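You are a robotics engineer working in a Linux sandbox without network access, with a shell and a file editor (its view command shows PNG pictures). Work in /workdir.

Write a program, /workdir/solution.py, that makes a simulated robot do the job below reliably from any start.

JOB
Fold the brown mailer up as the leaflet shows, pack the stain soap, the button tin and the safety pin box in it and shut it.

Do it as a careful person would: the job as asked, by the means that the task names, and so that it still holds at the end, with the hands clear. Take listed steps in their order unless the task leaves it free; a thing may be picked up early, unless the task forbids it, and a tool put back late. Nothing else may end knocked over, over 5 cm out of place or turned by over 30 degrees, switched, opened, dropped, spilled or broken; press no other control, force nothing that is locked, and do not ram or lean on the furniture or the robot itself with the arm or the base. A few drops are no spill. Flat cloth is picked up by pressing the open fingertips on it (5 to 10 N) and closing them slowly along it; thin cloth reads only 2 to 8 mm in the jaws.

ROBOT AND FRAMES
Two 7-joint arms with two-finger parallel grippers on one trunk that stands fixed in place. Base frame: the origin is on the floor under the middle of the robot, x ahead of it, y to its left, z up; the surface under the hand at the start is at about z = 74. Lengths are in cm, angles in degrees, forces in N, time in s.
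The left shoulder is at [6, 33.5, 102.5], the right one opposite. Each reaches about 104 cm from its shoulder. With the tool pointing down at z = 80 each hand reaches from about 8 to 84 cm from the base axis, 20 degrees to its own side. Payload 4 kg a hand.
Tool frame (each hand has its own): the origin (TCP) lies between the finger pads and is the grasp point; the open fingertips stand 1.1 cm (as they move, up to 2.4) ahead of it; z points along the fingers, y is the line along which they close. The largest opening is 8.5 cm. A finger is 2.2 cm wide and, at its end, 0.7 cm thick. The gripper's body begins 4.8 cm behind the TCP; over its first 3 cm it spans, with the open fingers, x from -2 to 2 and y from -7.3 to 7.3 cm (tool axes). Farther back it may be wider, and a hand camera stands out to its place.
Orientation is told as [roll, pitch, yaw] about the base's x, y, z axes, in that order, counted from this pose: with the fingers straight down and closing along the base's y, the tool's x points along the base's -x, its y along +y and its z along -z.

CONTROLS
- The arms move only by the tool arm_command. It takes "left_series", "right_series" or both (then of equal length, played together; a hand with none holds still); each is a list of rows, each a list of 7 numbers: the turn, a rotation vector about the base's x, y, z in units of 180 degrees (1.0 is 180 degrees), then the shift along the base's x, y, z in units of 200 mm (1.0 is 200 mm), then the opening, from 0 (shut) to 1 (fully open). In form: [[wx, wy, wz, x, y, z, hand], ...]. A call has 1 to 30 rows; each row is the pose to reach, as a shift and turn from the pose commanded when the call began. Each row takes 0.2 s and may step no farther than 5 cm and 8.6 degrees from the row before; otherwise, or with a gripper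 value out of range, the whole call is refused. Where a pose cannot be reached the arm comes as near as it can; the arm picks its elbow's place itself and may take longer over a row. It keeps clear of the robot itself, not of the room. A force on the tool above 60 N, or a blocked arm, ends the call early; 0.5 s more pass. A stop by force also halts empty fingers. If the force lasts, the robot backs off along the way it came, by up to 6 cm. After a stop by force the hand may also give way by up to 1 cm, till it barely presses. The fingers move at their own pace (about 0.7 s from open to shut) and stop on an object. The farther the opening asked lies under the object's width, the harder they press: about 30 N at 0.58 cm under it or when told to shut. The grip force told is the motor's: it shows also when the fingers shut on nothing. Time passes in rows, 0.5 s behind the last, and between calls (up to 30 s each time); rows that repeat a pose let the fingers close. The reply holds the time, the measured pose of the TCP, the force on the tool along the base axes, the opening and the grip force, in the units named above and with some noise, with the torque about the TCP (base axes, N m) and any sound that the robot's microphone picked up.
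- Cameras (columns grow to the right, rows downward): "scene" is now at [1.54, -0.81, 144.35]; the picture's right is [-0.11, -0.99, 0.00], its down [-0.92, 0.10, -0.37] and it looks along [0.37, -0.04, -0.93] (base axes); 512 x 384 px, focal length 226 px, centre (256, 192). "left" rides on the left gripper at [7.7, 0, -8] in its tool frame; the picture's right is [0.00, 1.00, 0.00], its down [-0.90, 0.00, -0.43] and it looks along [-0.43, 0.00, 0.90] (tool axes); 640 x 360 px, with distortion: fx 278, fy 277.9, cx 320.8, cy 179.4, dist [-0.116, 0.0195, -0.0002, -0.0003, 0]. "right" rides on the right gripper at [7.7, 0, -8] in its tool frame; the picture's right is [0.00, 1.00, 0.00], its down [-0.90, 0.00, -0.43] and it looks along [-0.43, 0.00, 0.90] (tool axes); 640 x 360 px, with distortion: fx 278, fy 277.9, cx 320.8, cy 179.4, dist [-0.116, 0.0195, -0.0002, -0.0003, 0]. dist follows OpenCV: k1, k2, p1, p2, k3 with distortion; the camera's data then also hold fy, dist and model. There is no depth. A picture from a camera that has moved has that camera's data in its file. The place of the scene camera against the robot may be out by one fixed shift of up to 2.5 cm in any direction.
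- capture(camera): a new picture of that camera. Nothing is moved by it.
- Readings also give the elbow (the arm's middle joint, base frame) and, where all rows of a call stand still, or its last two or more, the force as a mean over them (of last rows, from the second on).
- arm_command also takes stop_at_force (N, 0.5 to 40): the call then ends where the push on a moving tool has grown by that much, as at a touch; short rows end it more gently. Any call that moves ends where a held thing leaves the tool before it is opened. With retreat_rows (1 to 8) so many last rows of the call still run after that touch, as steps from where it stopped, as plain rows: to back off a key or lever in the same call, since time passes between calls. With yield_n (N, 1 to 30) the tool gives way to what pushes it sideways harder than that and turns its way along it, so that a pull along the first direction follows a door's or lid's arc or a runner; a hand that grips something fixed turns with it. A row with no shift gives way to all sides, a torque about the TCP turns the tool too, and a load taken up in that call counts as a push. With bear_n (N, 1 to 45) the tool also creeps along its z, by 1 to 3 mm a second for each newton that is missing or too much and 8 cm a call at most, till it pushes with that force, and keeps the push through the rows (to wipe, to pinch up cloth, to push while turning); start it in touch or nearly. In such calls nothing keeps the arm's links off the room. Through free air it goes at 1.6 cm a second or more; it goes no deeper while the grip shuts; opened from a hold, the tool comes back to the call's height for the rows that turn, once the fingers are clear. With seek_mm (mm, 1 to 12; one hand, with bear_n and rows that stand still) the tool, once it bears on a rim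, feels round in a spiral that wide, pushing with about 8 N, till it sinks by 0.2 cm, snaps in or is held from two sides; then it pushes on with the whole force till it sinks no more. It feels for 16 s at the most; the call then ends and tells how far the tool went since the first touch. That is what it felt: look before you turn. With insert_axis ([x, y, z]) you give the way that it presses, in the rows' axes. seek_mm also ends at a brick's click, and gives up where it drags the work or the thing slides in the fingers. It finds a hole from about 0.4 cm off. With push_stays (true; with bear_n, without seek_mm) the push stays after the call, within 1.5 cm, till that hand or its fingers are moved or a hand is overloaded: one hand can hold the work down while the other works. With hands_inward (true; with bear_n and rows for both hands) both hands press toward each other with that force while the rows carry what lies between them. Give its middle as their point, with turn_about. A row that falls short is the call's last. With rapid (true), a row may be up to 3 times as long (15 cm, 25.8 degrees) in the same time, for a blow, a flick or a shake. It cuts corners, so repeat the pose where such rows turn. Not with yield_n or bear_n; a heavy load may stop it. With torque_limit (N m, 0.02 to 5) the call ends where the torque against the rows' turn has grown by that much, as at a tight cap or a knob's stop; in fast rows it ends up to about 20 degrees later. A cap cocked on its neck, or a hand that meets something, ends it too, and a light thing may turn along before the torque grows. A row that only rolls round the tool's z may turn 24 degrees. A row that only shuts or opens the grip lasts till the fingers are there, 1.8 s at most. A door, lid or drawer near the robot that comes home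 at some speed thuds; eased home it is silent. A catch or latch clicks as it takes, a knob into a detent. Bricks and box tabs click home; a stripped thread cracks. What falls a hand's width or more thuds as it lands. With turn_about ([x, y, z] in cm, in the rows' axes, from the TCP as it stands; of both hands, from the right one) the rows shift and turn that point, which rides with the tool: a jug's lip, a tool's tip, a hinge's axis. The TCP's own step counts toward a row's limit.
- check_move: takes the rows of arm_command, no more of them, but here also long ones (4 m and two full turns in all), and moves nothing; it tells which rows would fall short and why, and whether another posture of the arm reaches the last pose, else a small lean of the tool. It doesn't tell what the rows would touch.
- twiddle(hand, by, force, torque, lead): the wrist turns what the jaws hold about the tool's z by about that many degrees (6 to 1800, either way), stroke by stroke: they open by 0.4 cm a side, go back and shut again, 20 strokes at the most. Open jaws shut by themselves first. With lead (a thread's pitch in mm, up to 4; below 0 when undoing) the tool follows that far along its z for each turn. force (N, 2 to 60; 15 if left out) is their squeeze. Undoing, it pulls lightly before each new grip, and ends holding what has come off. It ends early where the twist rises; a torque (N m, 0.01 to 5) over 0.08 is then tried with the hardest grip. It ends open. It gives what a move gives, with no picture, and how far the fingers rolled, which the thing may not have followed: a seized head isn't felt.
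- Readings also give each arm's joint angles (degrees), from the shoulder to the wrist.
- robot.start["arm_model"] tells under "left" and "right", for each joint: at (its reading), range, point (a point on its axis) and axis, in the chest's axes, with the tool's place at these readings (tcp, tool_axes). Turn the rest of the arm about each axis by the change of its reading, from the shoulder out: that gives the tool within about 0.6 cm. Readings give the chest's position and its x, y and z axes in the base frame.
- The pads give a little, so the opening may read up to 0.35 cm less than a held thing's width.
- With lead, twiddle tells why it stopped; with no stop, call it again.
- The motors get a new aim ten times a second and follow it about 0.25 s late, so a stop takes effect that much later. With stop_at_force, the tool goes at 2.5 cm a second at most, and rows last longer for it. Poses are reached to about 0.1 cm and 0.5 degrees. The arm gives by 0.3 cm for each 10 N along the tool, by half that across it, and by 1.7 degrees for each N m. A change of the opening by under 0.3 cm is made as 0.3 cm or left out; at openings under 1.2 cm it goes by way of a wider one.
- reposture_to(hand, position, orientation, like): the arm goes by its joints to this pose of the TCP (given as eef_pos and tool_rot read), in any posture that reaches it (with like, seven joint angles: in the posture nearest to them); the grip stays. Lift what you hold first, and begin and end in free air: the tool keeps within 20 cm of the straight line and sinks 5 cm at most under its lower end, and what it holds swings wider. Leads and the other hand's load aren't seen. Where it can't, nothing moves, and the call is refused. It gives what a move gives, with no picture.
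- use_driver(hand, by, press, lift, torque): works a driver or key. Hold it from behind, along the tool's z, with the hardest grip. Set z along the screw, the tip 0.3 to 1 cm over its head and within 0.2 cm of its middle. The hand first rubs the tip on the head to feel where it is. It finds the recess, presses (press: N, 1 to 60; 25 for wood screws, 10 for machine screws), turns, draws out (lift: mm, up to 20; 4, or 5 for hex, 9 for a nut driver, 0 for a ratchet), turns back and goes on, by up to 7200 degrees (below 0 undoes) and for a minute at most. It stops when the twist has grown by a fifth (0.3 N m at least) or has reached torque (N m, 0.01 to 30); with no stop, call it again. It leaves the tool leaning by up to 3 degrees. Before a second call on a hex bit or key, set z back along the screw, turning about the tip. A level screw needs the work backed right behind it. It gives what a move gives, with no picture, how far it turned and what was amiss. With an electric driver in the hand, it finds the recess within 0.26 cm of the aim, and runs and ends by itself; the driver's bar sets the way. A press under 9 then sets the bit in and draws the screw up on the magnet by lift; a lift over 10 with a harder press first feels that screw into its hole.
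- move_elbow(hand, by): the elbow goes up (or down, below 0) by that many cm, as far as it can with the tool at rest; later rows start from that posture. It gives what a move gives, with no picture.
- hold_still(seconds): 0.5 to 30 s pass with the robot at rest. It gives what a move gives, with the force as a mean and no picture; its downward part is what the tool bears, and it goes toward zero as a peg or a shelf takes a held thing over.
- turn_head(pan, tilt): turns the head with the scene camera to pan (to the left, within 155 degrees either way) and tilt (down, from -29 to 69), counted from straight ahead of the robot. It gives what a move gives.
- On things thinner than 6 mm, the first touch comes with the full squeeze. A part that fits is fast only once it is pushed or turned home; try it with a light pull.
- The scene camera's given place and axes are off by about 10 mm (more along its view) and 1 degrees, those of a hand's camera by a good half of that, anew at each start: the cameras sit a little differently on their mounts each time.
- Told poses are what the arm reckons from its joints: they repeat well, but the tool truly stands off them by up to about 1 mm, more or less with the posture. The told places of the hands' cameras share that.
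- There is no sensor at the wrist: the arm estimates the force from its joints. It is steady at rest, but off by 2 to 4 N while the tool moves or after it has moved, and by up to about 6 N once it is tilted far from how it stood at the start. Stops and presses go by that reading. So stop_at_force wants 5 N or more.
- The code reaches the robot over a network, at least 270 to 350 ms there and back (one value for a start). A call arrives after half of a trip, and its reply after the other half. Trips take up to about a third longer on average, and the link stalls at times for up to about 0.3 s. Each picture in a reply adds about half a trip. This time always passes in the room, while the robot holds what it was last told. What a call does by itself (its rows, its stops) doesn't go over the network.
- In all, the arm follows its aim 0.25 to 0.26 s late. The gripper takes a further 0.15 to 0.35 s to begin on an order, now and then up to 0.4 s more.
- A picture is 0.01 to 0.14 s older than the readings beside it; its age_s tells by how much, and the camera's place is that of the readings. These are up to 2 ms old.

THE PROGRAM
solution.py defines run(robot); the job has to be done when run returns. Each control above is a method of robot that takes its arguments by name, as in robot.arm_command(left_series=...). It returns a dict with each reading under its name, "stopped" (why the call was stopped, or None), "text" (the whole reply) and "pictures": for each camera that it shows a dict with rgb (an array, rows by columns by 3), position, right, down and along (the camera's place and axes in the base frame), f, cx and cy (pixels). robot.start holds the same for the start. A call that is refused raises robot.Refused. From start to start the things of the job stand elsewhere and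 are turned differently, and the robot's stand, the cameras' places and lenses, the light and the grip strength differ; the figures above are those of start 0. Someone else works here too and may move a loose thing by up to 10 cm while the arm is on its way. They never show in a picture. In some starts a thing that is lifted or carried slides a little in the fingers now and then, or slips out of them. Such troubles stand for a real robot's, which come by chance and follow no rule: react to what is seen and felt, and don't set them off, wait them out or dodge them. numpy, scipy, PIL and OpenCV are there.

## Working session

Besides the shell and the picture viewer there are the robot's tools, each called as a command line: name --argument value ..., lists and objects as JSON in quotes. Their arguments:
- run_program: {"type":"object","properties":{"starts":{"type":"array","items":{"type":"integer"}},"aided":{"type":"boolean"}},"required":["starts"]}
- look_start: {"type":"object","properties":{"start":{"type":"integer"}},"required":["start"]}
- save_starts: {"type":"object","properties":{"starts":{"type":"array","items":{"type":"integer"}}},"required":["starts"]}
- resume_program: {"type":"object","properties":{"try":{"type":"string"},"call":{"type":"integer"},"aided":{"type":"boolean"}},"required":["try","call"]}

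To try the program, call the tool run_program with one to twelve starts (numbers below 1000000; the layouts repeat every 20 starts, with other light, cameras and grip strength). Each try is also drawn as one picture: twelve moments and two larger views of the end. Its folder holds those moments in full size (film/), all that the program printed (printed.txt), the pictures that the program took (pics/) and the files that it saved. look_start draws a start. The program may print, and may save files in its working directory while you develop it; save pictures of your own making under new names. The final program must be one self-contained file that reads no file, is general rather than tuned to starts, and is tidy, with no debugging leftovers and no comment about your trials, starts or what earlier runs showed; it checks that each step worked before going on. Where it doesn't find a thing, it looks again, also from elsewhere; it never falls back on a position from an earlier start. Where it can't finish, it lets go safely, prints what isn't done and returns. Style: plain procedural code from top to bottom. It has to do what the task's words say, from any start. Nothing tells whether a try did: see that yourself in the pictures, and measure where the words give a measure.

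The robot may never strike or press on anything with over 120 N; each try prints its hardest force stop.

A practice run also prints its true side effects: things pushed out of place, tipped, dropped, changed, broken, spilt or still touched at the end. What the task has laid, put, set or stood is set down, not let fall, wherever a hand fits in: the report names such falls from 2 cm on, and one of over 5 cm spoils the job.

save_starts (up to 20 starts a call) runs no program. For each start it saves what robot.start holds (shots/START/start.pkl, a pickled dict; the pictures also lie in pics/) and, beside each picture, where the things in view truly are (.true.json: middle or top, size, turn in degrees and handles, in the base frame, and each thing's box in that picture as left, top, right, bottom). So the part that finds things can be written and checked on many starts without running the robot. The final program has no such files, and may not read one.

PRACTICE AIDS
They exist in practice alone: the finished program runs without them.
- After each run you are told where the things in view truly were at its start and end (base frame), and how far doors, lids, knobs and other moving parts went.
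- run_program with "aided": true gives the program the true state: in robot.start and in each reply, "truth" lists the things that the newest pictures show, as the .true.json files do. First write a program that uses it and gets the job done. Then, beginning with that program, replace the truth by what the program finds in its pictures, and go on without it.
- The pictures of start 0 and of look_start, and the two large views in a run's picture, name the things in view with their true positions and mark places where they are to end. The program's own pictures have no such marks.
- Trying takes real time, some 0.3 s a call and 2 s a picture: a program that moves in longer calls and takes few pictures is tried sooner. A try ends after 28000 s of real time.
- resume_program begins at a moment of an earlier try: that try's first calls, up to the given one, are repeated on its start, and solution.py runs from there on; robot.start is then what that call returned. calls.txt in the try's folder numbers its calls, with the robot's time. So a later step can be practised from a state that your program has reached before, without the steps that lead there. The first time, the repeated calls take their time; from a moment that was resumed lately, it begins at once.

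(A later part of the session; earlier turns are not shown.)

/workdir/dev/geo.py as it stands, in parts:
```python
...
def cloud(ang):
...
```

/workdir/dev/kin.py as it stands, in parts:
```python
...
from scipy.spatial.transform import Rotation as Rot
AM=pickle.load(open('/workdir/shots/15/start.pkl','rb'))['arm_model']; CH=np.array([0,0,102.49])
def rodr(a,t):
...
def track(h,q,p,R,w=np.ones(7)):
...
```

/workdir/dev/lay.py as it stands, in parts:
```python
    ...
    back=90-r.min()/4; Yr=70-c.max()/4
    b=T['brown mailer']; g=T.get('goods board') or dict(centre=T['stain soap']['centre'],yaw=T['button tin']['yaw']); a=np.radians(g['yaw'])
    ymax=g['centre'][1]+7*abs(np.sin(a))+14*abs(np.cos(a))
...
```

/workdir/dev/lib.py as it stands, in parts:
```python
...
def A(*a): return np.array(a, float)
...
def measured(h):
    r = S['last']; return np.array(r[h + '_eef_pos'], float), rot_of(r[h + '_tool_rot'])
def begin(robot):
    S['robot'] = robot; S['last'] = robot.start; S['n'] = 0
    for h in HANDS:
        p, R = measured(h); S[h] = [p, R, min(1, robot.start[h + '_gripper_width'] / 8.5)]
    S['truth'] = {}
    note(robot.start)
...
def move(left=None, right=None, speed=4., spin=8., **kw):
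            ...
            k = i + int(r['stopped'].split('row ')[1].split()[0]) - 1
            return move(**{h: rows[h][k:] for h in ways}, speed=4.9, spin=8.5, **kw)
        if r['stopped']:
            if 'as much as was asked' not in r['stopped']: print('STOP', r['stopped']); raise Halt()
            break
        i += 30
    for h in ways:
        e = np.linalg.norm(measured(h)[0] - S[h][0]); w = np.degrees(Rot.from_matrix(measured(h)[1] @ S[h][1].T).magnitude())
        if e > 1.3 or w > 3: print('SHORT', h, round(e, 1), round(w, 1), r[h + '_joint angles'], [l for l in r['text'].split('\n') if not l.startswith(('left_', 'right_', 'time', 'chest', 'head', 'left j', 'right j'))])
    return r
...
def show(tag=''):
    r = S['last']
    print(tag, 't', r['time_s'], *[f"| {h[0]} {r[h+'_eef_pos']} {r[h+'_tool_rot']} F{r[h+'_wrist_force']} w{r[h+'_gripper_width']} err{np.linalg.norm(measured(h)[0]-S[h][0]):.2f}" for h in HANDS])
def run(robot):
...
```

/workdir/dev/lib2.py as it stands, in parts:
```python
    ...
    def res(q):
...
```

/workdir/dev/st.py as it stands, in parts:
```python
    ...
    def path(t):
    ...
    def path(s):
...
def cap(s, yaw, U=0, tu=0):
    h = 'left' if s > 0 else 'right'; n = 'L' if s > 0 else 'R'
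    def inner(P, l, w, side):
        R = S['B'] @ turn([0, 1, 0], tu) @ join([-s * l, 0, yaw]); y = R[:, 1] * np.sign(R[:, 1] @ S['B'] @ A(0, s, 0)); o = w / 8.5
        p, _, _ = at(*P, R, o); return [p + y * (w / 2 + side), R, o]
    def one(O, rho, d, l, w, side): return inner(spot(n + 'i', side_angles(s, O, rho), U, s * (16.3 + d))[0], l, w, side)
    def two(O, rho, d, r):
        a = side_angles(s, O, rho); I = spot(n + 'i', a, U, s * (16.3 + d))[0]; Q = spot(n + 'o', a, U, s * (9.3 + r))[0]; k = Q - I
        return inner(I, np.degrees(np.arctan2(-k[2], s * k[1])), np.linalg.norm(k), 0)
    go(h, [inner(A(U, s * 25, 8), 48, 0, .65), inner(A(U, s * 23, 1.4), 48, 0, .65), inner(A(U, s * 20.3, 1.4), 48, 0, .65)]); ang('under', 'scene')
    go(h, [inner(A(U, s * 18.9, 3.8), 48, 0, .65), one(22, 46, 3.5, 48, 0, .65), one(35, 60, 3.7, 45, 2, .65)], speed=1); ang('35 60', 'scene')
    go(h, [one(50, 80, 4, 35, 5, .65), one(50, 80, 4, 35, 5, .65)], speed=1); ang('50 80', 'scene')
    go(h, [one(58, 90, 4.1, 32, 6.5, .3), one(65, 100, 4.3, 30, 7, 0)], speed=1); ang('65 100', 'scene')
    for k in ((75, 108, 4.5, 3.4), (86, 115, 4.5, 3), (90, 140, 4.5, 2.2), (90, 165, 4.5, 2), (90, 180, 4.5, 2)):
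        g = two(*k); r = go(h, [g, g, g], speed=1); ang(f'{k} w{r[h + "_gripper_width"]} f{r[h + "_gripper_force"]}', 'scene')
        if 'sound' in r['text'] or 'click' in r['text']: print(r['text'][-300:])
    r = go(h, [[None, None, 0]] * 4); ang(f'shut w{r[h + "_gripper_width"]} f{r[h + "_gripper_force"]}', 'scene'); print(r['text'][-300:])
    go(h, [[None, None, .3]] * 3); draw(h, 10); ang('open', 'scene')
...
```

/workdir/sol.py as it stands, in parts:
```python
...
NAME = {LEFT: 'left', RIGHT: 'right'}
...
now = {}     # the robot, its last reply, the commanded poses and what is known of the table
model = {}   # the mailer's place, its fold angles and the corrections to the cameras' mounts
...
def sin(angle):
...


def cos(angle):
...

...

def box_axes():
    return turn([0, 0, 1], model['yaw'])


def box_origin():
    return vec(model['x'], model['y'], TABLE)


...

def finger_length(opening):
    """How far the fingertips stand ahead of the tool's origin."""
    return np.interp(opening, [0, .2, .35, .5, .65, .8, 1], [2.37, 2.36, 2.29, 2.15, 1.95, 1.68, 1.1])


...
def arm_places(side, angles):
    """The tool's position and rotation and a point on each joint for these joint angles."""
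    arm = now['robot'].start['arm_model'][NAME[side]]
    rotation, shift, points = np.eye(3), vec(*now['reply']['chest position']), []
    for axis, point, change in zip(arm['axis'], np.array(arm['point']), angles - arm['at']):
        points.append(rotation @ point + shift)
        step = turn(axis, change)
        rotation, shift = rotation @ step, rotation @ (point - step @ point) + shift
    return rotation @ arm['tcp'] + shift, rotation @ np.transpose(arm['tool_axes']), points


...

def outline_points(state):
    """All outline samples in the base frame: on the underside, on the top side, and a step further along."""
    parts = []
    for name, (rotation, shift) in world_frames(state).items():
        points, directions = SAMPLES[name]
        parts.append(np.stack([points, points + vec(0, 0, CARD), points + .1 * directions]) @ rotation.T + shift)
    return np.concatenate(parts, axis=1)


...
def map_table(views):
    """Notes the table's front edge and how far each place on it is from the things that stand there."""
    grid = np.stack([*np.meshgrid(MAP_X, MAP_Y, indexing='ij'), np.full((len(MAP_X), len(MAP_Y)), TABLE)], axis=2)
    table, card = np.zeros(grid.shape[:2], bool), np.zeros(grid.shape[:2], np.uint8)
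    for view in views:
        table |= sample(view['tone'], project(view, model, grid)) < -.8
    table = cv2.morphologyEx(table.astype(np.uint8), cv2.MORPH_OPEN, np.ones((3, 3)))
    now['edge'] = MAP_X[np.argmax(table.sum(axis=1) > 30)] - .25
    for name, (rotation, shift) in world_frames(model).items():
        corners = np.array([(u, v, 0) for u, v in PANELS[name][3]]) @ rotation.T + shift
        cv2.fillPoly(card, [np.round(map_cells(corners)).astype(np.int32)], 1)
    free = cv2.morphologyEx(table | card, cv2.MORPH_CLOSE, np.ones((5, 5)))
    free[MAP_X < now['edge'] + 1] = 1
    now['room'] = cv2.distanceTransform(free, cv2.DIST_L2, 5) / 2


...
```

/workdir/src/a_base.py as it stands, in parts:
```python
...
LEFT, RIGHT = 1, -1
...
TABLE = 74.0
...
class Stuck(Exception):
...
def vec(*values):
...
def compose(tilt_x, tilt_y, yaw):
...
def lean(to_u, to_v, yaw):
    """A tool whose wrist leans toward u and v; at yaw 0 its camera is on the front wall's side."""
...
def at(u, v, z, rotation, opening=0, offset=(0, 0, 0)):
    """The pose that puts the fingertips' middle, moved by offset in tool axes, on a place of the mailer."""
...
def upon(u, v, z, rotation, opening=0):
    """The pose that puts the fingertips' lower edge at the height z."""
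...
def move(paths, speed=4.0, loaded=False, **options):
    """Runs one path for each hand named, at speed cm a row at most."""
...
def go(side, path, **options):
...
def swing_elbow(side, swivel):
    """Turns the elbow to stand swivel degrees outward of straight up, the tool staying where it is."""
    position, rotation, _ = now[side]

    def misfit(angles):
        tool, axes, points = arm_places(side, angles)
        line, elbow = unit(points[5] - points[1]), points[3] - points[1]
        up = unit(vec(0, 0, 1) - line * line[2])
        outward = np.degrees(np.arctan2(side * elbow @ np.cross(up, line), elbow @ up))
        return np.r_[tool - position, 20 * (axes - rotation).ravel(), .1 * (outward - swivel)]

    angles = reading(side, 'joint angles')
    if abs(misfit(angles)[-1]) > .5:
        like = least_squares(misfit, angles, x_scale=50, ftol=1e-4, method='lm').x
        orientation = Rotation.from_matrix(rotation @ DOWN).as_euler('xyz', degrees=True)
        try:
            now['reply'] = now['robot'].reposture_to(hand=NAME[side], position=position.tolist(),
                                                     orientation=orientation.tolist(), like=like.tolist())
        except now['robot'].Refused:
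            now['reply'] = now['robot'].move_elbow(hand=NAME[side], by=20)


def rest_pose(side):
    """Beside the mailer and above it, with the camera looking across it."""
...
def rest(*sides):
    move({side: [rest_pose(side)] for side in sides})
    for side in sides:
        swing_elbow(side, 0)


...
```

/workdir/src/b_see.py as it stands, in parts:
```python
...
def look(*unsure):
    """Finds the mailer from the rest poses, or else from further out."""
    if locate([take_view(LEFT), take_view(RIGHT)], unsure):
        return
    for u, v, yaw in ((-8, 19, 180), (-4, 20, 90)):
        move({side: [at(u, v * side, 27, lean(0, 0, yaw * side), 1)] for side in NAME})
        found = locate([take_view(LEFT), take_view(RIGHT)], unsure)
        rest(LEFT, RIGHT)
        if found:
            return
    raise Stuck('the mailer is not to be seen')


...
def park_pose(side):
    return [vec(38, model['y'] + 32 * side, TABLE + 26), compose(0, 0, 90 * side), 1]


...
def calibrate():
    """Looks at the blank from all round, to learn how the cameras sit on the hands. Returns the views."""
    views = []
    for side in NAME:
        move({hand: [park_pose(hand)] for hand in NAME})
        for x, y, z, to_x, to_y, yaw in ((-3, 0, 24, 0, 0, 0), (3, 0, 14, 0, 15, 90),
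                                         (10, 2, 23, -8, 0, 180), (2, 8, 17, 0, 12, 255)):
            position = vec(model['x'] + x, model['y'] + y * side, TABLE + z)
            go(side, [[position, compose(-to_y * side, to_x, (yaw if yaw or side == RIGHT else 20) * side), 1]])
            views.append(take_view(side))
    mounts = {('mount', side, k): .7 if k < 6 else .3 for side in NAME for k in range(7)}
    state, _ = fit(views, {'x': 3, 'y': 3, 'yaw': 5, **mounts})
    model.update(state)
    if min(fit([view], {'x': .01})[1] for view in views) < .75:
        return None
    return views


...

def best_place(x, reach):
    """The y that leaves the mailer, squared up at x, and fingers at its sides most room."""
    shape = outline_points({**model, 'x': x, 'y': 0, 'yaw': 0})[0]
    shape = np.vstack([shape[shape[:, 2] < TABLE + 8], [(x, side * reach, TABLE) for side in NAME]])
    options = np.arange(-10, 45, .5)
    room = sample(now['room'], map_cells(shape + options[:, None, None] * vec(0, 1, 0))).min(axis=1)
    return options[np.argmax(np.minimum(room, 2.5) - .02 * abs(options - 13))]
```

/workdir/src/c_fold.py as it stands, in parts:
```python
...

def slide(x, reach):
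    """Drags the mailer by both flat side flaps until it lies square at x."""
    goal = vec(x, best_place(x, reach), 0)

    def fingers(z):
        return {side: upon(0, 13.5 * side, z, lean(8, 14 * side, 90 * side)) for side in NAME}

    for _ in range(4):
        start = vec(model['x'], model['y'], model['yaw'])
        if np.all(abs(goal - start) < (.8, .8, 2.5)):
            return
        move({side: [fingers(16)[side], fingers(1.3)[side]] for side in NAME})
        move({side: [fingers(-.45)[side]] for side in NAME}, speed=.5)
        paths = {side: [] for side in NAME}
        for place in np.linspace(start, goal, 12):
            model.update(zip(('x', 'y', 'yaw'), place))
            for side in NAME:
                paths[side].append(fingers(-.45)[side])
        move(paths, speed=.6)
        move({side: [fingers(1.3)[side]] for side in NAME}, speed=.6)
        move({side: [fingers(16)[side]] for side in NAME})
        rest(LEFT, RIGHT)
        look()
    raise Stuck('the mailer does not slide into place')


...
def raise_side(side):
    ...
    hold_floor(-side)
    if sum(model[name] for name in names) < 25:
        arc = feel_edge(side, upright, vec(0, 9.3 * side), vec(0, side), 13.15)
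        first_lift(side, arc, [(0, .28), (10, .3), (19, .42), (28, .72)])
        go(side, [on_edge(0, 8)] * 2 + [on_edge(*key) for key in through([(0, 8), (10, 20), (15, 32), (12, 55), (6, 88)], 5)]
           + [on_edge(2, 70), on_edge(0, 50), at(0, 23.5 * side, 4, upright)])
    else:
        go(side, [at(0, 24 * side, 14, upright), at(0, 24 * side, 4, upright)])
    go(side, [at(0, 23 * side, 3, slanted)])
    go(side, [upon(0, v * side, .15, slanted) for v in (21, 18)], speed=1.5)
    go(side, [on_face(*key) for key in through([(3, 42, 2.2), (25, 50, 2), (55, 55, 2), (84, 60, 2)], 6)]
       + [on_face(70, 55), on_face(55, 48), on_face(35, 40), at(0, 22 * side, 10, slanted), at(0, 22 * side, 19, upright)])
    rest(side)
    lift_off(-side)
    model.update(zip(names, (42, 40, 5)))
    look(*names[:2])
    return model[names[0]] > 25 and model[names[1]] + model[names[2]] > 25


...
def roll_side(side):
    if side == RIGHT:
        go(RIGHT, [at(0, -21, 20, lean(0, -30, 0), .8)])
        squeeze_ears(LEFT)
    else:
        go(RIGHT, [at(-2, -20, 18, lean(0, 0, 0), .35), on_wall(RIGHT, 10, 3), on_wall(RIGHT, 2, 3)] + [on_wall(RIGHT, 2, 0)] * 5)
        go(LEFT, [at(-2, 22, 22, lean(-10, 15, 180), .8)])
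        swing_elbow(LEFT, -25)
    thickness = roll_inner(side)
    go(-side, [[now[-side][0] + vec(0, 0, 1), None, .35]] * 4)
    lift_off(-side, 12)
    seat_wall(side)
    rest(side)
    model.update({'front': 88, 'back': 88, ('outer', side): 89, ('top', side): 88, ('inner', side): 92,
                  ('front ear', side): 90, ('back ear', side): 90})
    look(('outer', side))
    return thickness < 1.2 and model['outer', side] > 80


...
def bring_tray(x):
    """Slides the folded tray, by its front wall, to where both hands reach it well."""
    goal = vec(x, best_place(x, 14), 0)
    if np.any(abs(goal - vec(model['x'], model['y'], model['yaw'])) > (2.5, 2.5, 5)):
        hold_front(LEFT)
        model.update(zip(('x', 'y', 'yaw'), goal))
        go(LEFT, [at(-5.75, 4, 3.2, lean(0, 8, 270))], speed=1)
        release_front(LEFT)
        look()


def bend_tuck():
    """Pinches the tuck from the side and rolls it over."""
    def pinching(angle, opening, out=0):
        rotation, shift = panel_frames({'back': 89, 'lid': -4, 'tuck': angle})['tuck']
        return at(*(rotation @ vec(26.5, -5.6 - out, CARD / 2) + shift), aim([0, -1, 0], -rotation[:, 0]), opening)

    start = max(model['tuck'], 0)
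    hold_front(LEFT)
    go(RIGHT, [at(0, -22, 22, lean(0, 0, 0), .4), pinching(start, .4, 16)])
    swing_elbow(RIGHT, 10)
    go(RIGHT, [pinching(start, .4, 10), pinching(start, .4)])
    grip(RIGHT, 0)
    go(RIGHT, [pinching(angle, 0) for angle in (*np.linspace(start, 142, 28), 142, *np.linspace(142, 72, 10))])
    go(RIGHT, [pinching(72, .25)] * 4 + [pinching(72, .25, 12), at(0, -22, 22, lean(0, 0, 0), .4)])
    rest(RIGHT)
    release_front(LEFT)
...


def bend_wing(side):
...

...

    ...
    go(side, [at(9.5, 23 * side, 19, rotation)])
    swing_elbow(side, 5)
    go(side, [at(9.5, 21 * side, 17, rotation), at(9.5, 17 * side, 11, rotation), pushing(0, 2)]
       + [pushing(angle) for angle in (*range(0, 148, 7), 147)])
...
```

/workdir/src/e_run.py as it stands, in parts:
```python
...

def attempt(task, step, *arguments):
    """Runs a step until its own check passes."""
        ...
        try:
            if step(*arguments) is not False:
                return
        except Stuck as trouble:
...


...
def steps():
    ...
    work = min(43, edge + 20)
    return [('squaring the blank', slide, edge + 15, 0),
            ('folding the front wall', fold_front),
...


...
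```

```bash
cd /workdir; cat > dev/mock.py <<'E'
import sys,pickle,re,numpy as np,cv2,collections
from scipy.spatial.transform import Rotation as Rot
sys.path.insert(0,'/workdir')
from dev.kin import fkj,track
np.set_printoptions(precision=1,suppress=True,linewidth=200)
L=pickle.load(open('/workdir/dev/lay.pkl','rb'))
src=open('/workdir/sol.py').read()
G={}; exec(src,G); now,model,NAME=G['now'],G['model'],G['NAME']
def boxd(Q,lo,hi):
    d=np.maximum(np.array(lo)-Q,Q-np.array(hi)); return np.linalg.norm(np.maximum(d,0),axis=1)+np.minimum(d.max(1),0)
def hand_pts(o):
    w=o*4.25; s=2.37-G['finger_length'](o); ky=np.interp(o,[0,.5,1],[6.3,6.8,7]); ks=np.interp(o,[0,.5,1],[8.7,10,11.2]); P=[]
    for a in(1,-1):
        for b in(1,-1):
            P+=[(a*1.05,b*(w+.65),s),(a*1.25,b*(w+3.05),s+4.9),(a*1.9,b*ky,ks)]
            P+=[(9.7,a*1.7,12.35+b*1.65),(-5.5,a*2.5,12.5+b*1.85),(7.8,a*4.7,17.7+b*1.7)]
    P+=[(4.7*np.cos(t),4.7*np.sin(t),z) for t in np.arange(8)*np.pi/4 for z in(17,22,27,33)]
    P=np.array(P); P[:,2]=2.37-P[:,2]; return P
def hand_d(X,p,R,o,fingers=True):
    Q=(X-p)@R; Q[:,2]=2.37-Q[:,2]; w=o*4.25; r=np.hypot(Q[:,0],Q[:,1]); ky=np.interp(o,[0,.5,1],[6.3,6.8,7]); ks=np.interp(o,[0,.5,1],[8.7,10,11.2])
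    cyl=lambda rad,a,b:(lambda d:np.linalg.norm(np.maximum(d,0),axis=1)+np.minimum(d.max(1),0))(np.c_[r-rad,np.maximum(a-Q[:,2],Q[:,2]-b)])
    D={'knuckle':boxd(Q,(-1.9,-ky,ks-.8),(1.9,ky,ks+1)),'body':cyl(3.8,10.4,16),'cam':boxd(Q,(3,-1.7,10.7),(9.7,1.7,14)),'box':boxd(Q,(-5.5,-2.5,10.7),(-3,2.5,14.4)),'bar':boxd(Q,(3,-4.7,16),(7.8,4.7,19.5)),'wrist':cyl(4.7,16,36)}
    if fingers: D['finger']=boxd(Q,(-1.25,-w-3,3.5),(1.25,w+3,7.5))
    k=min(D,key=lambda k:D[k].min()); return D[k].min(),k,D[k].argmin()
class Robot:
    class Refused(Exception): pass
    def __init__(s,n):
        s.start=pickle.load(open(f'/workdir/shots/{n}/start.pkl','rb')); s.l=L[n]; s.rows=0; s.calls=0
        s.q={h:np.array(s.start[h+'_joint angles']) for h in NAME.values()}
        s.c={h:[np.array(s.start[h+'_eef_pos']),Rot.from_euler('xyz',s.start[h+'_tool_rot'],degrees=True).as_matrix()@G['DOWN'],1] for h in s.q}
        s.P={h:fkj(h,s.q[h])[2] for h in s.q}; s.w=collections.defaultdict(dict); s.cloud=None
    def note(s,k,v,info=''):
        d=s.w[now['task']]
        if k not in d or v<d[k][0]: d[k]=(v,info)
    def reply(s):
        r={'stopped':None,'text':'','chest position':[0,0,102.49]}
        for h,(p,R,o) in s.c.items():
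            r.update({h+'_eef_pos':p,h+'_tool_rot':Rot.from_matrix(R@G['DOWN']).as_euler('xyz',degrees=True),h+'_gripper_width':max(o*8.5,.3),h+'_wrist_force':[0,0,0],h+'_joint angles':s.q[h],h+'_gripper_force':0})
        return r
    def check(s,h):
        q=s.q[h]; P=s.P[h]; p,R,o=s.c[h]; E,Y=s.l['E'],s.l['Yr']; H=h[0].upper()
        t=G['box_axes']().T@(p+R[:,2]*2.3-G['box_origin']()); i=f"tip{t.round(0)} q{q.round(0)}"
        s.note(H+'q7',(175-abs(q[6]))/2,i); s.note(H+'q6lo',q[5]/3,i); s.note(H+'q6hi',(117-q[5])/2,i); s.note(H+'q4',min(145-q[3],q[3]-15)/1.5,i); s.note(H+'q2',(126-abs(q[1]))/2,i); s.note(H+'q135',(175-abs(q[[0,2,4]]).max())/2,i)
        s.note(H+'ik',3 if np.linalg.norm(fkj(h,q)[0]-p)<.3 else -9,i)
        X=hand_pts(o)@R.T+p; A=np.vstack([np.linspace(P[3],P[5],6)]); 
        def room(X):
            lf=np.maximum((E+35.3+np.clip(X[:,2]-74,0,28)*.43-X[:,0])*.92,np.maximum(Y+73-X[:,1],X[:,2]-102))
            g=s.l['T']; b=g.get('goods board') or dict(centre=g['stain soap']['centre'],yaw=g['button tin']['yaw'])
            Q=(X-[*b['centre'][:2],74])@G['turn']([0,0,1],b['yaw'])
            return {'leaflet':lf,'basket':np.maximum(Y+96-X[:,1],X[:,2]-84),'backwall':E+52-X[:,0],'leftwall':Y+121-X[:,1],'rightwall':X[:,1]-Y+34,'shelf':np.maximum(148-X[:,2],E+17-X[:,0]),
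                    **({'board':np.minimum(boxd(Q,(-7,-14,0),(7,14,.9)),boxd(Q,(-3.3,-11.5,0),(3.3,11.5,2.6)))+1} if 'pack' not in now['task'] else {})}
        for k,d in room(X).items(): s.note(H+k,d.min(),i)
        for k,d in room(A).items(): s.note(H+'arm'+k,d.min()-6.5,i)
        s.note(H+'armtable',A[:,2].min()-74-6.5,i)
        g='left' if h=='right' else 'right'
        d,k,_=hand_d(X,*s.c[g]); s.note('hands',d,H+' to '+k+' '+i)
        B=np.linspace(s.P[g][3],s.P[g][5],6); s.note('arms',np.linalg.norm(A[:,None]-B,axis=2).min()-11,i); s.note('armhand',np.linalg.norm(X[:,None]-B,axis=2).min()-5.5,i)
        key=tuple(model.values())
        if s.cloud is None or s.cloud[0]!=key: s.cloud=key,G['outline_points'](model)[0],[n for n in G['PANELS'] for _ in G['SAMPLES'][n][0]]
        d,k,j=hand_d(s.cloud[1],p,R,o,False); s.note(H+'card',d+1.5,f'{k}-{s.cloud[2][j]} '+i)
    def arm_command(s,left_series=None,right_series=None,**kw):
        ser={h:x for h,x in(('left',left_series),('right',right_series)) if x}; c0={h:list(s.c[h]) for h in ser}; s.calls+=1
        assert len({len(x) for x in ser.values()})==1
        for k in range(len(next(iter(ser.values())))):
            s.rows+=1
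            for h,x in ser.items():
                r=np.array(x[k]); p=c0[h][0]+r[3:6]*20; R=Rot.from_rotvec(r[:3]*np.pi).as_matrix()@c0[h][1]
                assert np.linalg.norm(p-s.c[h][0])<5 and np.degrees(Rot.from_matrix(R@s.c[h][1].T).magnitude())<8.6
                s.c[h]=[p,R,r[6]]; s.q[h],s.P[h]=track(h,s.q[h],p,R)
            if k%2 or k==len(x)-1:
                for h in ser: s.check(h)
        return s.reply()
    def reposture_to(s,hand,position,orientation,like):
        s.note(hand[0].upper()+'swing',(75-abs(np.array(like)-s.q[hand]).max())/5,f'{s.q[hand].round()}->{np.round(like)}')
        s.q[hand],s.P[hand]=track(hand,like,*s.c[hand][:2]); s.check(hand); return s.reply()
    def hold_still(s,seconds): return s.reply()
    def move_elbow(s,**k): return s.reply()
def trial(n):
    r=Robot(n); l=L[n]; T=l['T']; b=T['brown mailer']
    def find_blank(v): model.update(x=b['centre'][0],y=b['centre'][1],yaw=b['yaw']+90)
    def map_table(v):
        X,Y=np.meshgrid(G['MAP_X']-l['E'],G['MAP_Y']-l['Yr'],indexing='ij'); g=T.get('goods board') or dict(centre=T['stain soap']['centre'],yaw=T['button tin']['yaw'])
        Q=np.stack([X+l['E']-g['centre'][0],Y+l['Yr']-g['centre'][1],X*0],2)@G['turn']([0,0,1],g['yaw'])
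        free=(X<50)&(Y>0)&(Y<96)&~((X>35)&(Y>73))&~((abs(Q[...,0])<7)&(abs(Q[...,1])<14))
        now['edge']=l['E']; now['room']=cv2.distanceTransform(free.astype(np.uint8),cv2.DIST_L2,5)/2
    def look(*a):
        X=G['outline_points'](model)[0]; r.note('room',G['sample'](now['room'],G['map_cells'](X[X[:,2]<78])[None]).min()+1,f"{model['x']:.0f} {model['y']:.1f}")
    def feel_edge(side,rotation,crease,outward,radius):
        beside=lambda d,z:G['at'](*(crease+outward*(d+1.05)),z,rotation)
        G['go'](side,[beside(radius+.9,14),beside(radius+.9,0)])
        return lambda a,b,d=0:beside((radius-b)*G['cos'](a),max(0,(radius-b)*G['sin'](a)-d))
    G.update(find_blank=find_blank,map_table=map_table,look=look,feel_edge=feel_edge,take_view=lambda s:None,prepare=lambda *a:None,fit=lambda *a:(dict(model),1),locate=lambda *a:True)
    exec(open('/workdir/dev/mock_more.py').read(),dict(G=G,r=r,T=T,np=np,now=now,model=model))
    G['run'](r); return n,dict(r.w),r.rows,r.calls
if __name__=='__main__':
    from multiprocessing import Pool
    ns=[int(a) for a in sys.argv[2:]] or range(20); res=Pool(2).map(trial,ns); print('rows',res[0][2:])
    for task in max((r[1] for r in res),key=len):
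        if not re.search(sys.argv[1],task): continue
        bad=collections.defaultdict(list)
        for n,w,_,_ in res:
            for k,(v,i) in w.get(task,{}).items():
                if v<2: bad[k].append((round(v,1),n,i))
        for k,b in bad.items(): b.sort(); print(f'{task[:22]:22} {k} {b[0][0]} #{b[0][1]} x{len(b)} {re.sub(r"[.] *| +"," ",b[0][2])}')
E
echo > dev/mock_more.py; export OMP_NUM_THREADS=1; time python3 dev/mock.py . 0 6 7 11 14 18 19 15
```

```text
rows (2838, 233)
finding the mailer     Rarmshelf 1.9 #0 x1 tip[ 20 -25 30 ] q[-16 14 -47 92 11 78 131 ]
finding the mailer     Lq7 -107.8 #14 x2 tip[-0 22 20 ] q[ -30 11 1 111 -0 58 -391 ]
finding the mailer     Rq7 -151.3 #7 x2 tip[ -0 -22 20 ] q[ 36 5 1 119 -0 56 -478 ]
finding the mailer     Rq6hi -27.6 #14 x2 tip[ 0 -32 24 ] q[ 38 93 7 -90 -66 172 -14 ]
finding the mailer     Rq4 -74.3 #6 x2 tip[ 11 -31 24 ] q[ 29 93 12 -96 -107 168 -47 ]
finding the mailer     Rq135 -3.7 #6 x2 tip[ -0 -22 20 ] q[ 59 25 182 -90 -181 65 -146 ]
finding the mailer     Rik -9 #6 x2 tip[10 3 21 ] q[ 46 77 33 -20 -29 115 -55 ]
finding the mailer     Lswing -6.5 #14 x2 [ 26 53 109 112 -49 91 -329 ]->[ -30 11 1 111 -0 58 -391 ]
finding the mailer     Rswing -20.2 #14 x3 [ 53 98 -2 -80 7 163 -104 ]->[ 56 31 -178 -81 179 68 -112 ]
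finding the mailer     arms 1.6 #14 x1 tip[-0 22 20 ] q[ 26 53 109 112 -49 91 -329 ]
squaring the blank     Rq6lo 1.4 #0 x1 tip[ 0 -12 -0 ] q[ 32 39 -20 127 10 4 7 ]
squaring the blank     Lq7 -114.3 #14 x2 tip[ 0 22 20 ] q[ -15 11 1 111 -0 58 -404 ]
squaring the blank     Rq4 -75.0 #6 x2 tip[ 0 -12 -0 ] q[ 34 49 152 -98 -154 26 -13 ]
squaring the blank     Rq135 -24.3 #14 x2 tip[ 0 -12 16 ] q[ 18 39 -224 -85 193 58 31 ]
squaring the blank     Rq7 -143.5 #7 x1 tip[ 0 -21 19 ] q[ 35 5 0 119 -2 55 -462 ]
folding the front wall hands 1.4 #0 x8 R to box tip[-3 -4 3 ] q[ 50 46 -30 104 62 47 59 ]
folding the front wall Lq7 -114.4 #14 x2 tip[ 0 22 20 ] q[ -15 11 1 111 -0 58 -404 ]
folding the front wall Rq4 -74.9 #14 x2 tip[-11 -17 18 ] q[ 23 33 -240 -97 210 68 90 ]
folding the front wall Rq135 -32.4 #14 x2 tip[-3 -4 3 ] q[ 51 53 -216 -86 240 58 68 ]
folding the front wall Rq7 -134.7 #7 x1 tip[ 0 -22 20 ] q[ 41 15 15 106 -4 59 -444 ]
pulling the blank forw Lq7 -115.9 #14 x2 tip[ 0 22 20 ] q[ -29 2 -15 122 1 56 -407 ]
pulling the blank forw Rq4 -82.4 #14 x2 tip[ 0 -12 -0 ] q[ 25 47 -214 -109 200 26 24 ]
pulling the blank forw Rq135 -25.1 #14 x2 tip[ 0 -12 16 ] q[ 16 31 -225 -100 189 50 29 ]
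pulling the blank forw Rq7 -141.9 #7 x1 tip[ 0 -22 20 ] q[ 54 12 13 110 -3 58 -459 ]
lifting the lid        hands 2.0 #0 x8 L to wrist tip[ 2 0 18 ] q[-13 29 -66 108 24 65 118 ]
lifting the lid        armhand 0.5 #18 x8 tip[ 2 0 18 ] q[-16 33 -72 108 29 67 113 ]
lifting the lid        Rq6lo 0.7 #0 x6 tip[ 6 -3 -0 ] q[ 18 52 -33 113 25 2 30 ]
lifting the lid        Rcard 1.5 #0 x8 cam-front tip[ 3 -0 -1 ] q[ 59 53 -26 100 72 50 47 ]
lifting the lid        Lq7 -115.9 #14 x2 tip[ 0 22 20 ] q[ -31 2 -17 122 1 56 -407 ]
lifting the lid        Rq4 -89.8 #14 x2 tip[ -1 -10 13 ] q[ 7 33 -236 -120 212 17 39 ]
lifting the lid        Rq135 -37.2 #14 x2 tip[ 3 0 -1 ] q[ 60 56 -210 -90 249 57 53 ]
lifting the lid        Rq7 -143.2 #7 x1 tip[ 0 -22 20 ] q[ 46 12 4 110 -1 58 -461 ]
raising the lid        Lq7 -116.0 #14 x8 tip[ 0 22 20 ] q[ -33 2 -19 122 1 56 -407 ]
raising the lid        hands 0.5 #0 x8 R to box tip[ 3 -6 9 ] q[-17 79 -65 100 2 41 144 ]
raising the lid        Rarmbackwall 0.1 #19 x3 tip[ 17 -13 6 ] q[-13 83 -56 69 -4 66 154 ]
raising the lid        Rcard 1.4 #0 x8 knuckle-('wing', -1) tip[12 -6 8 ] q[-14 82 -64 80 2 56 145 ]
raising the lid        Lq6lo -4.3 #6 x3 tip[-1 -3 -1 ] q[ 45 35 27 145 67 -13 -270 ]
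raising the lid        Lq4 -0.1 #6 x1 tip[-1 -3 -1 ] q[ 45 35 27 145 67 -13 -270 ]
raising the lid        Rq4 -88.8 #14 x2 tip[ 3 -24 16 ] q[ -20 28 -249 -118 199 38 123 ]
raising the lid        Rq135 -37.3 #14 x2 tip[ 6 -23 15 ] q[ -25 42 -250 -111 196 42 131 ]
raising the lid        Rq7 -143.1 #7 x2 tip[ 0 -22 20 ] q[ 47 12 5 110 -1 58 -461 ]
folding the back wall  Lcard -1.6 #0 x8 wrist-tuck tip[5 0 4 ] q[ 4 51 -32 95 11 66 -38 ]
folding the back wall  Rq4 -89.4 #14 x2 tip[ -3 -17 15 ] q[ 47 25 -224 -119 237 58 54 ]
folding the back wall  Rq135 -37.8 #14 x2 tip[-0 0 -0 ] q[ 61 56 -213 -91 251 60 49 ]
folding the back wall  Lq7 -116.0 #14 x2 tip[ 0 22 20 ] q[ -33 2 -20 122 1 56 -407 ]
folding the back wall  Rq7 -143.1 #7 x1 tip[ 0 -22 20 ] q[ 46 12 5 110 -1 58 -461 ]
pushing the blank back Lq7 -113.0 #14 x2 tip[ 0 22 20 ] q[ -16 16 2 104 -1 60 -401 ]
pushing the blank back Rq4 -82.4 #14 x2 tip[ 0 -12 -0 ] q[ 24 47 -215 -109 201 26 23 ]
pushing the blank back Rq135 -24.8 #14 x2 tip[ 0 -12 13 ] q[ 17 34 -225 -103 193 45 27 ]
pushing the blank back Rq7 -138.6 #7 x1 tip[ 0 -22 20 ] q[ 34 22 1 95 -1 63 -452 ]
folding the left ears  Rq4 -69.6 #14 x2 tip[ -2 -20 20 ] q[ 7 37 -241 -89 210 64 108 ]
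folding the left ears  Rq135 -33.1 #14 x2 tip[ -2 -20 20 ] q[ 7 37 -241 -89 210 64 108 ]
folding the left ears  Lq7 -112.4 #14 x2 tip[ 0 22 20 ] q[ -14 16 6 104 -2 60 -400 ]
folding the left ears  Rq7 -137.1 #7 x1 tip[ 0 -22 20 ] q[ 39 22 9 95 -4 63 -449 ]
folding the left ears  Lbasket 0.6 #7 x1 tip[-10 18 3 ] q[-58 52 -30 122 -16 41 102 ]
folding the right ears Rq6lo -10.2 #19 x8 tip[-10 -13 1 ] q[-19 83 -70 135 -51 -31 98 ]
folding the right ears Lq7 -132.4 #14 x2 tip[-1 4 17 ] q[ 3 14 4 114 -14 50 -440 ]
folding the right ears Rq4 -96.4 #14 x2 tip[-10 -20 10 ] q[ -15 49 -241 -130 180 1 27 ]
folding the right ears Rq135 -33.2 #14 x2 tip[-10 -20 10 ] q[ -15 49 -241 -130 180 1 27 ]
folding the right ears Rq7 -138.6 #7 x1 tip[ 0 -22 20 ] q[ 34 22 1 95 -1 63 -452 ]
raising the right wall Rq6lo -1.3 #6 x6 tip[ 0 -17 1 ] q[ -1 65 131 -111 -152 -4 44 ]
raising the right wall Lq7 -132.1 #14 x2 tip[-1 4 17 ] q[ 4 14 5 114 -15 50 -439 ]
raising the right wall Rq4 -89.0 #14 x2 tip[ 0 -23 3 ] q[ -22 65 -237 -118 206 4 57 ]
raising the right wall Rq135 -33.3 #14 x2 tip[ 0 -22 11 ] q[ -18 48 -242 -115 198 18 48 ]
raising the right wall Rq7 -141.4 #7 x1 tip[ 0 -22 20 ] q[ 24 23 -12 94 5 63 -458 ]
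raising the left wall  Lbasket -2.5 #7 x6 tip[ 0 21 2 ] q[-64 66 -46 104 1 48 119 ]
raising the left wall  Rq4 -69.5 #14 x2 tip[ -2 -20 20 ] q[ 4 40 -249 -89 216 67 104 ]
raising the left wall  Rq135 -36.9 #14 x2 tip[ -2 -20 20 ] q[ 4 40 -249 -89 216 67 104 ]
raising the left wall  Lq7 -114.2 #14 x2 tip[ 0 22 20 ] q[ -22 16 -5 104 2 60 -403 ]
raising the left wall  Rq7 -137.1 #7 x1 tip[ 0 -22 20 ] q[ 39 22 9 95 -4 63 -449 ]
raising the left wall  Larmleftwall -3.1 #7 x1 tip[ 0 23 3 ] q[-65 65 -46 102 1 51 120 ]
rolling the right wall Rq6lo 0.5 #19 x4 tip[ 0 -17 6 ] q[-22 59 -55 125 1 1 169 ]
rolling the right wall Rcard 0.6 #0 x8 knuckle-('inner', -1) tip[ 0 -8 2 ] q[ 33 47 -23 93 19 39 117 ]
rolling the right wall Rq4 -87.8 #14 x2 tip[ 0 -21 8 ] q[ -22 61 -247 -117 232 15 112 ]
rolling the right wall Rq135 -42.7 #14 x2 tip[ 0 -21 19 ] q[ -17 46 -260 -103 218 46 110 ]
rolling the right wall Lq7 -139.2 #14 x2 tip[0 9 5 ] q[ -0 30 -2 119 2 31 -453 ]
rolling the right wall Rq7 -138.6 #7 x2 tip[ 0 -22 20 ] q[ 34 22 1 95 -1 63 -452 ]
rolling the right wall Rswing 1.6 #19 x1 [ 82 33 68 98 -32 71 -66 ]->[ 40 21 1 97 -0 62 -98 ]
rolling the left wall  Lq4 -0.1 #19 x3 tip[-0 7 3 ] q[ 38 41 56 145 -97 53 97 ]
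rolling the left wall  Lcard 0.6 #0 x8 knuckle-('inner', 1) tip[-0 7 4 ] q[ 28 42 53 143 -93 61 99 ]
rolling the left wall  Lswing -6.8 #18 x8 [-47 6 -20 118 -19 56 38 ]->[ 42 18 89 120 -38 70 65 ]
rolling the left wall  Rq4 -65.1 #14 x2 tip[ -2 -20 18 ] q[ 18 40 -234 -83 213 74 105 ]
rolling the left wall  Rq135 -29.3 #14 x2 tip[ -2 -20 18 ] q[ 18 40 -234 -83 213 74 105 ]
rolling the left wall  arms 1.5 #6 x1 tip[-2 9 6 ] q[ 41 51 77 123 -60 61 -381 ]
rolling the left wall  Lq7 -113.2 #14 x2 tip[ 0 22 20 ] q[ -17 16 1 104 -0 60 -401 ]
rolling the left wall  Rq7 -137.8 #7 x1 tip[ 0 -22 20 ] q[ 37 22 6 95 -2 63 -451 ]
rolling the left wall  Lbasket -0.0 #7 x1 tip[-0 20 6 ] q[ -7 54 48 124 -74 86 103 ]
moving the tray        Lq7 -141.8 #14 x2 tip[-6 6 15 ] q[ 19 13 3 120 -12 45 -459 ]
bending the tuck       Rcard 1.4 #0 x8 knuckle-('wing', -1) tip[ 4 -6 15 ] q[ 1 67 -13 112 -96 78 137 ]
bending the tuck       Lq7 -141.7 #14 x2 tip[-6 6 15 ] q[ 20 13 3 120 -12 45 -458 ]
bending the tuck       Rq4 -87.7 #6 x2 tip[ 3 -18 19 ] q[ 1 40 175 -117 -264 64 92 ]
bending the tuck       Rq135 -54.3 #6 x2 tip[ 3 -6 16 ] q[ 9 65 167 -108 -284 76 112 ]
bending the tuck       Rq7 -138.6 #7 x1 tip[ 0 -22 20 ] q[ 34 22 1 95 -1 63 -452 ]
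bending the right wing Rcard 0.6 #0 x8 knuckle-('wing', -1) tip[ 3 -6 10 ] q[ 7 42 -23 118 -96 26 124 ]
bending the right wing Lq7 -141.6 #14 x2 tip[-6 6 15 ] q[ 20 13 4 120 -12 45 -458 ]
bending the right wing Rq4 -90.6 #14 x2 tip[ 2 -19 14 ] q[ -5 33 -198 -121 107 39 110 ]
bending the right wing Rq135 -50.9 #6 x2 tip[ 2 -7 10 ] q[ 12 43 155 -113 -277 22 120 ]
bending the right wing Rq7 -138.6 #7 x1 tip[ 0 -22 20 ] q[ 34 22 1 95 -1 63 -452 ]
bending the left wing  Lcard 0.6 #0 x8 knuckle-('wing', 1) tip[ 3 6 10 ] q[-29 40 -17 121 -57 46 120 ]
bending the left wing  Rq4 -74.9 #14 x2 tip[-6 -4 3 ] q[ 55 42 -177 -97 168 35 -133 ]
bending the left wing  Rq135 -8.4 #6 x2 tip[-6 -4 3 ] q[ 58 45 184 -91 -192 39 -136 ]
bending the left wing  Lq7 -120.7 #14 x2 tip[ 0 22 20 ] q[ -2 14 1 107 -0 59 -416 ]
bending the left wing  Rq7 -158.7 #7 x1 tip[-6 -4 10 ] q[ 52 36 4 94 -10 45 -492 ]
real	0m45.181s
user	1m26.663s
sys	0m0.218s
```

```bash
cd /workdir; python3 - <<'E'
import re
def sub(f,a,b):
    s=open(f).read(); assert s.count(a)==1,(f,a,s.count(a)); open(f,'w').write(s.replace(a,b))
A,B,C,D,E=['src/'+n for n in('a_base.py','b_see.py','c_fold.py','d_pack.py','e_run.py')]
sub(A,"""    if abs(misfit(angles)[-1]) > .5:
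        like = least_squares(misfit, angles, x_scale=50, ftol=1e-4, method='lm').x
""","""    if abs(misfit(angles)[-1]) > .5 or angles[5] < 0:
        low, high = vec(-175, -20, -175, 2, -175, 0, -175), vec(175, 126, 175, 145, 175, 117, 175)
        guesses = np.clip(angles, low, high), vec(0, 30, 0, 100, 0, 55, -90), vec(0, 30, 0, 100, 0, 55, 90)
        fits = (least_squares(misfit, guess, bounds=(low, high), x_scale=50, ftol=1e-4) for guess in guesses)
        like = next((found.x for found in fits if found.cost < .05), angles)
""")
sub(A,"""    move({side: [rest_pose(side)] for side in sides})
    for side in sides:
        swing_elbow(side, 0)
""","""    move({side: [rest_pose(side)] for side in sides})
""")
sub(B,"return [vec(38, model['y'] + 32 * side, TABLE + 26), compose(0, 0, 90 * side), 1]","return [vec(42, 14 + 32 * side, TABLE + 24), compose(0, 0, 180 * side), 1]")
sub(B,"""            position = vec(model['x'] + x, model['y'] + y * side, TABLE + z)
""","""            position = vec(38 + x, np.clip(model['y'], 10, 16 + 4 * side) + y * side, TABLE + z)
""")
sub(B,"for x, y, z, to_x, to_y, yaw in ((-3, 0, 24, 0, 0, 0), (3, 0, 14, 0, 15, 90),","for x, y, z, to_x, to_y, yaw in ((-3, 0, 24, 0, 0, 15), (3, 0, 14, 0, 15, 90),")
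sub(B,"(yaw if yaw or side == RIGHT else 20) * side","yaw * side")
sub(B,'''def best_place(x, reach):
    """The y that leaves the mailer, squared up at x, and fingers at its sides most room."""''','''def best_place(x, beside):
    """The y that leaves most room for the mailer, squared up at x, and for hands at the v's beside it."""''')
sub(B,"[(x, side * reach, TABLE) for side in NAME]","[(x, v, TABLE) for v in beside]")
sub(B,"abs(options - 13)","abs(options - 10)")
s=open(C).read().replace("def slide(x, reach)","def slide(x, beside)").replace("best_place(x, reach)","best_place(x, beside)").replace("best_place(x, 14)","best_place(x, (-14, 30))"); open(C,'w').write(s)
sub(C,"""    go(side, [at(0, 23 * side, 3, slanted)])
    go(side, [upon(0, v * side, .15, slanted) for v in (21, 18)], speed=1.5)
""","""    go(side, [upon(0, v * side, z, lean(0, tilt * side, 90 * side)) for v, z, tilt in
              ((22.8, .6, 15), (21.2, .15, 32), (19.3, .15, 45), (18, .15, 48))], speed=1.5)
""")
sub(C,"""        swing_elbow(LEFT, -25)
""","")
sub(C,"""    swing_elbow(RIGHT, 10)
""","")
sub(C,"""    swing_elbow(side, 5)
""","")
s=open(E).read()
s=s.replace("def attempt(task, step, *arguments):","def attempt(task, elbows, step, *arguments):").replace("""        try:
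            if step(""","""        try:
            for side, swivel in zip(NAME, elbows):
                swing_elbow(side, swivel)
            if step(""")
s=re.sub(r"\(('[a-z ]+'), (?=[a-z_]+[,)])",r"(\1, (0, 0), ",s)
s=s.replace("edge + 15, 0)","edge + 15, (0,))").replace("31), 0)","31), (0,))").replace("25.5)","(-25.5, 36))")
open(E,'w').write(s)
E
cat > mk.sh <<'E'
#!/bin/sh
# ./mk.sh [extra files] -> sol.py (final program) and solution.py (with extras appended)
cat src/[a-e]_*.py > sol.py; cat sol.py "$@" > solution.py; python3 -m py_compile solution.py
E
./mk.sh; cat > dev/scan.py <<'E'
# python3 dev/scan.py <task regex> : worst margins of each arm for several elbow swivels
import sys; sys.argv=sys.argv[:2]+sys.argv[2:]
from mock import *
import mock
SW=[-40,-20,0,20,40,60]; NS=[0,6,7,14,18,19,2]
steps0=G['steps']; attempt0=G['attempt']
def job(a):
    n,sw=a
    def attempt(task,el,step,*args):
        r=now['robot']; use=re.search(sys.argv[1],task)
        if not use: r.check=lambda h:None
        for h in r.q: r.q[h],r.P[h]=track(h,[0,25,0,100,0,55,-90],*r.c[h][:2])
        attempt0(task,(sw,sw) if use else el,step,*args)
        if not use: del r.check
    G['attempt']=attempt
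    return trial(n)[1]
from multiprocessing import Pool
res=Pool(2).map(job,[(n,sw) for sw in SW for n in NS])
for task in res[0]:
    if not re.search(sys.argv[1],task) or 'finding' in task: continue
    for H in 'LR':
        o=f'{task[-18:]:18} {H}'
        for i,sw in enumerate(SW):
            v,k=min((v,k) for w in res[i*len(NS):][:len(NS)] for k,(v,_) in w.get(task,{}).items() if k.startswith((H+'q',H+'arm',H+'ik')) or k=='arms')
            o+=f' |{sw}:{v:.1f} {k[1:].replace("arm","")[:6]}'
        print(o)
E
export OMP_NUM_THREADS=1; python3 dev/mock.py finding 0 6 7 11 14 18 19 16 10 2; time python3 dev/scan.py .
```

```text
rows (2835, 231)
finding the mailer     Larmshelf 2.0 #0 x1 tip[ 5 11 30 ] q[ -3 14 -30 90 7 78 136 ]
finding the mailer     Rarmshelf 1.7 #0 x1 tip[ 21 -24 30 ] q[-15 15 -47 90 11 79 131 ]
finding the mailer     Lq7 -94.8 #14 x2 tip[ 3 -2 15 ] q[ 53 59 105 120 -60 98 -365 ]
finding the mailer     arms -3.9 #6 x2 tip[ -2 -15 22 ] q[ 53 34 -7 72 4 74 105 ]
finding the mailer     armhand -1.4 #6 x2 tip[ -2 -15 22 ] q[ 53 34 -7 72 4 74 105 ]
finding the mailer     Rq7 -122.1 #7 x1 tip[ 2 -1 15 ] q[ 86 60 95 101 -72 92 -419 ]
squaring the blank L |-40:3.0 ik |-20:3.0 shelf |0:3.0 ik |20:3.0 ik |40:3.0 ik |60:0.1 basket
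squaring the blank R |-40:3.0 ik |-20:3.0 ik |0:1.5 q6lo |20:2.9 shelf |40:-0.0 q7 |60:-91.6 q7
ing the front wall L |-40:-8.3 rms |-20:-4.4 rms |0:2.9 shelf |20:2.9 shelf |40:2.9 shelf |60:2.9 shelf
ing the front wall R |-40:-8.3 rms |-20:-4.4 rms |0:3.0 shelf |20:3.0 ik |40:2.9 q6hi |60:-4.4 q6hi
 the blank forward L |-40:3.0 ik |-20:3.0 ik |0:3.0 ik |20:3.0 ik |40:3.0 ik |60:0.7 basket
 the blank forward R |-40:2.9 shelf |-20:2.9 shelf |0:2.9 shelf |20:3.0 ik |40:3.0 ik |60:3.0 ik
lifting the lid    L |-40:-9.0 q7 |-20:-6.7 q7 |0:2.5 shelf |20:-1.6 q135 |40:-1.9 q6hi |60:-7.3 q6hi
lifting the lid    R |-40:-1.0 q7 |-20:1.0 q7 |0:0.2 q6lo |20:1.5 q6lo |40:1.5 q6lo |60:1.5 q6lo
raising the lid    L |-40:-18.2 q135 |-20:-16.4 q135 |0:-11.8 q7 |20:-11.8 q7 |40:-11.8 q7 |60:-11.8 q7
raising the lid    R |-40:-18.1 q7 |-20:-17.1 q7 |0:-3.0 q7 |20:0.0 backwa |40:-4.8 board |60:-7.7 table
ding the back wall L |-40:2.5 shelf |-20:2.8 backwa |0:2.2 shelf |20:0.1 q135 |40:2.2 shelf |60:2.2 shelf
ding the back wall R |-40:3.0 ik |-20:3.0 ik |0:3.0 ik |20:3.0 ik |40:3.0 ik |60:-3.9 q6hi
ing the blank back L |-40:3.0 ik |-20:3.0 ik |0:3.0 ik |20:3.0 ik |40:3.0 ik |60:-0.9 basket
ing the blank back R |-40:3.0 ik |-20:2.9 shelf |0:2.9 shelf |20:3.0 ik |40:3.0 ik |60:3.0 ik
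ding the left ears L |-40:2.7 shelf |-20:2.9 shelf |0:3.0 ik |20:-9.1 leftwa |40:-9.5 leftwa |60:-10.8 basket
ding the left ears R |-40:3.0 ik |-20:3.0 ik |0:3.0 ik |20:2.8 shelf |40:3.0 ik |60:0.2 q6hi
ing the right ears L |-40:0.8 rms |-20:2.9 q6lo |0:2.9 q6lo |20:2.9 q6lo |40:3.0 ik |60:-0.8 q7
ing the right ears R |-40:-4.3 q6lo |-20:-4.3 q6lo |0:-6.1 q6lo |20:-6.1 q6lo |40:3.0 ik |60:3.0 ik
ing the right wall L |-40:-0.0 rms |-20:3.0 ik |0:2.9 q6lo |20:3.0 ik |40:2.9 q6lo |60:2.9 q6lo
ing the right wall R |-40:-2.0 q6lo |-20:-1.2 q6lo |0:-2.0 q6lo |20:-43.9 q7 |40:-2.0 q6lo |60:-2.0 q6lo
sing the left wall L |-40:-4.2 leftwa |-20:-4.2 leftwa |0:-4.2 leftwa |20:-4.2 leftwa |40:-4.2 leftwa |60:-9.8 basket
sing the left wall R |-40:3.0 ik |-20:3.0 ik |0:3.0 ik |20:3.0 ik |40:3.0 ik |60:0.2 q6hi
ing the right wall L |-40:-7.4 rms |-20:3.0 ik |0:3.0 ik |20:3.0 ik |40:3.0 ik |60:3.0 ik
ing the right wall R |-40:-39.9 q7 |-20:-39.1 q7 |0:0.5 q6lo |20:2.9 shelf |40:3.0 ik |60:-4.2 q6hi
ling the left wall L |-40:-19.6 q6lo |-20:-19.6 q6lo |0:-19.6 q6lo |20:-19.6 q6lo |40:-19.6 q6lo |60:-19.6 q6lo
ling the left wall R |-40:3.0 ik |-20:3.0 ik |0:2.9 shelf |20:2.8 shelf |40:3.0 ik |60:-1.6 q6hi
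moving the tray    L |-40:-3.5 rms |-20:3.0 ik |0:3.0 ik |20:2.9 shelf |40:3.0 ik |60:-1.6 q7
moving the tray    R |-40:-3.5 rms |-20:3.0 ik |0:3.0 ik |20:3.0 ik |40:3.0 ik |60:3.0 ik
bending the tuck   L |-40:3.0 ik |-20:3.0 ik |0:3.0 ik |20:3.0 ik |40:3.0 ik |60:3.0 ik
bending the tuck   R |-40:-4.6 rightw |-20:-4.6 rightw |0:-4.6 rightw |20:-4.6 rightw |40:-4.6 rightw |60:-4.6 rightw
ing the right wing L |-40:1.1 rms |-20:3.0 ik |0:3.0 ik |20:3.0 ik |40:3.0 ik |60:-2.5 q7
ing the right wing R |-40:1.1 rms |-20:3.0 ik |0:-0.9 q6lo |20:-4.5 rightw |40:-6.3 rightw |60:-3.8 rightw
ding the left wing L |-40:3.0 ik |-20:3.0 ik |0:3.0 ik |20:3.0 ik |40:3.0 ik |60:3.0 ik
ding the left wing R |-40:3.0 ik |-20:3.0 ik |0:3.0 ik |20:3.0 ik |40:3.0 ik |60:3.0 ik
real	4m2.221s
user	7m2.257s
sys	0m0.187s
```

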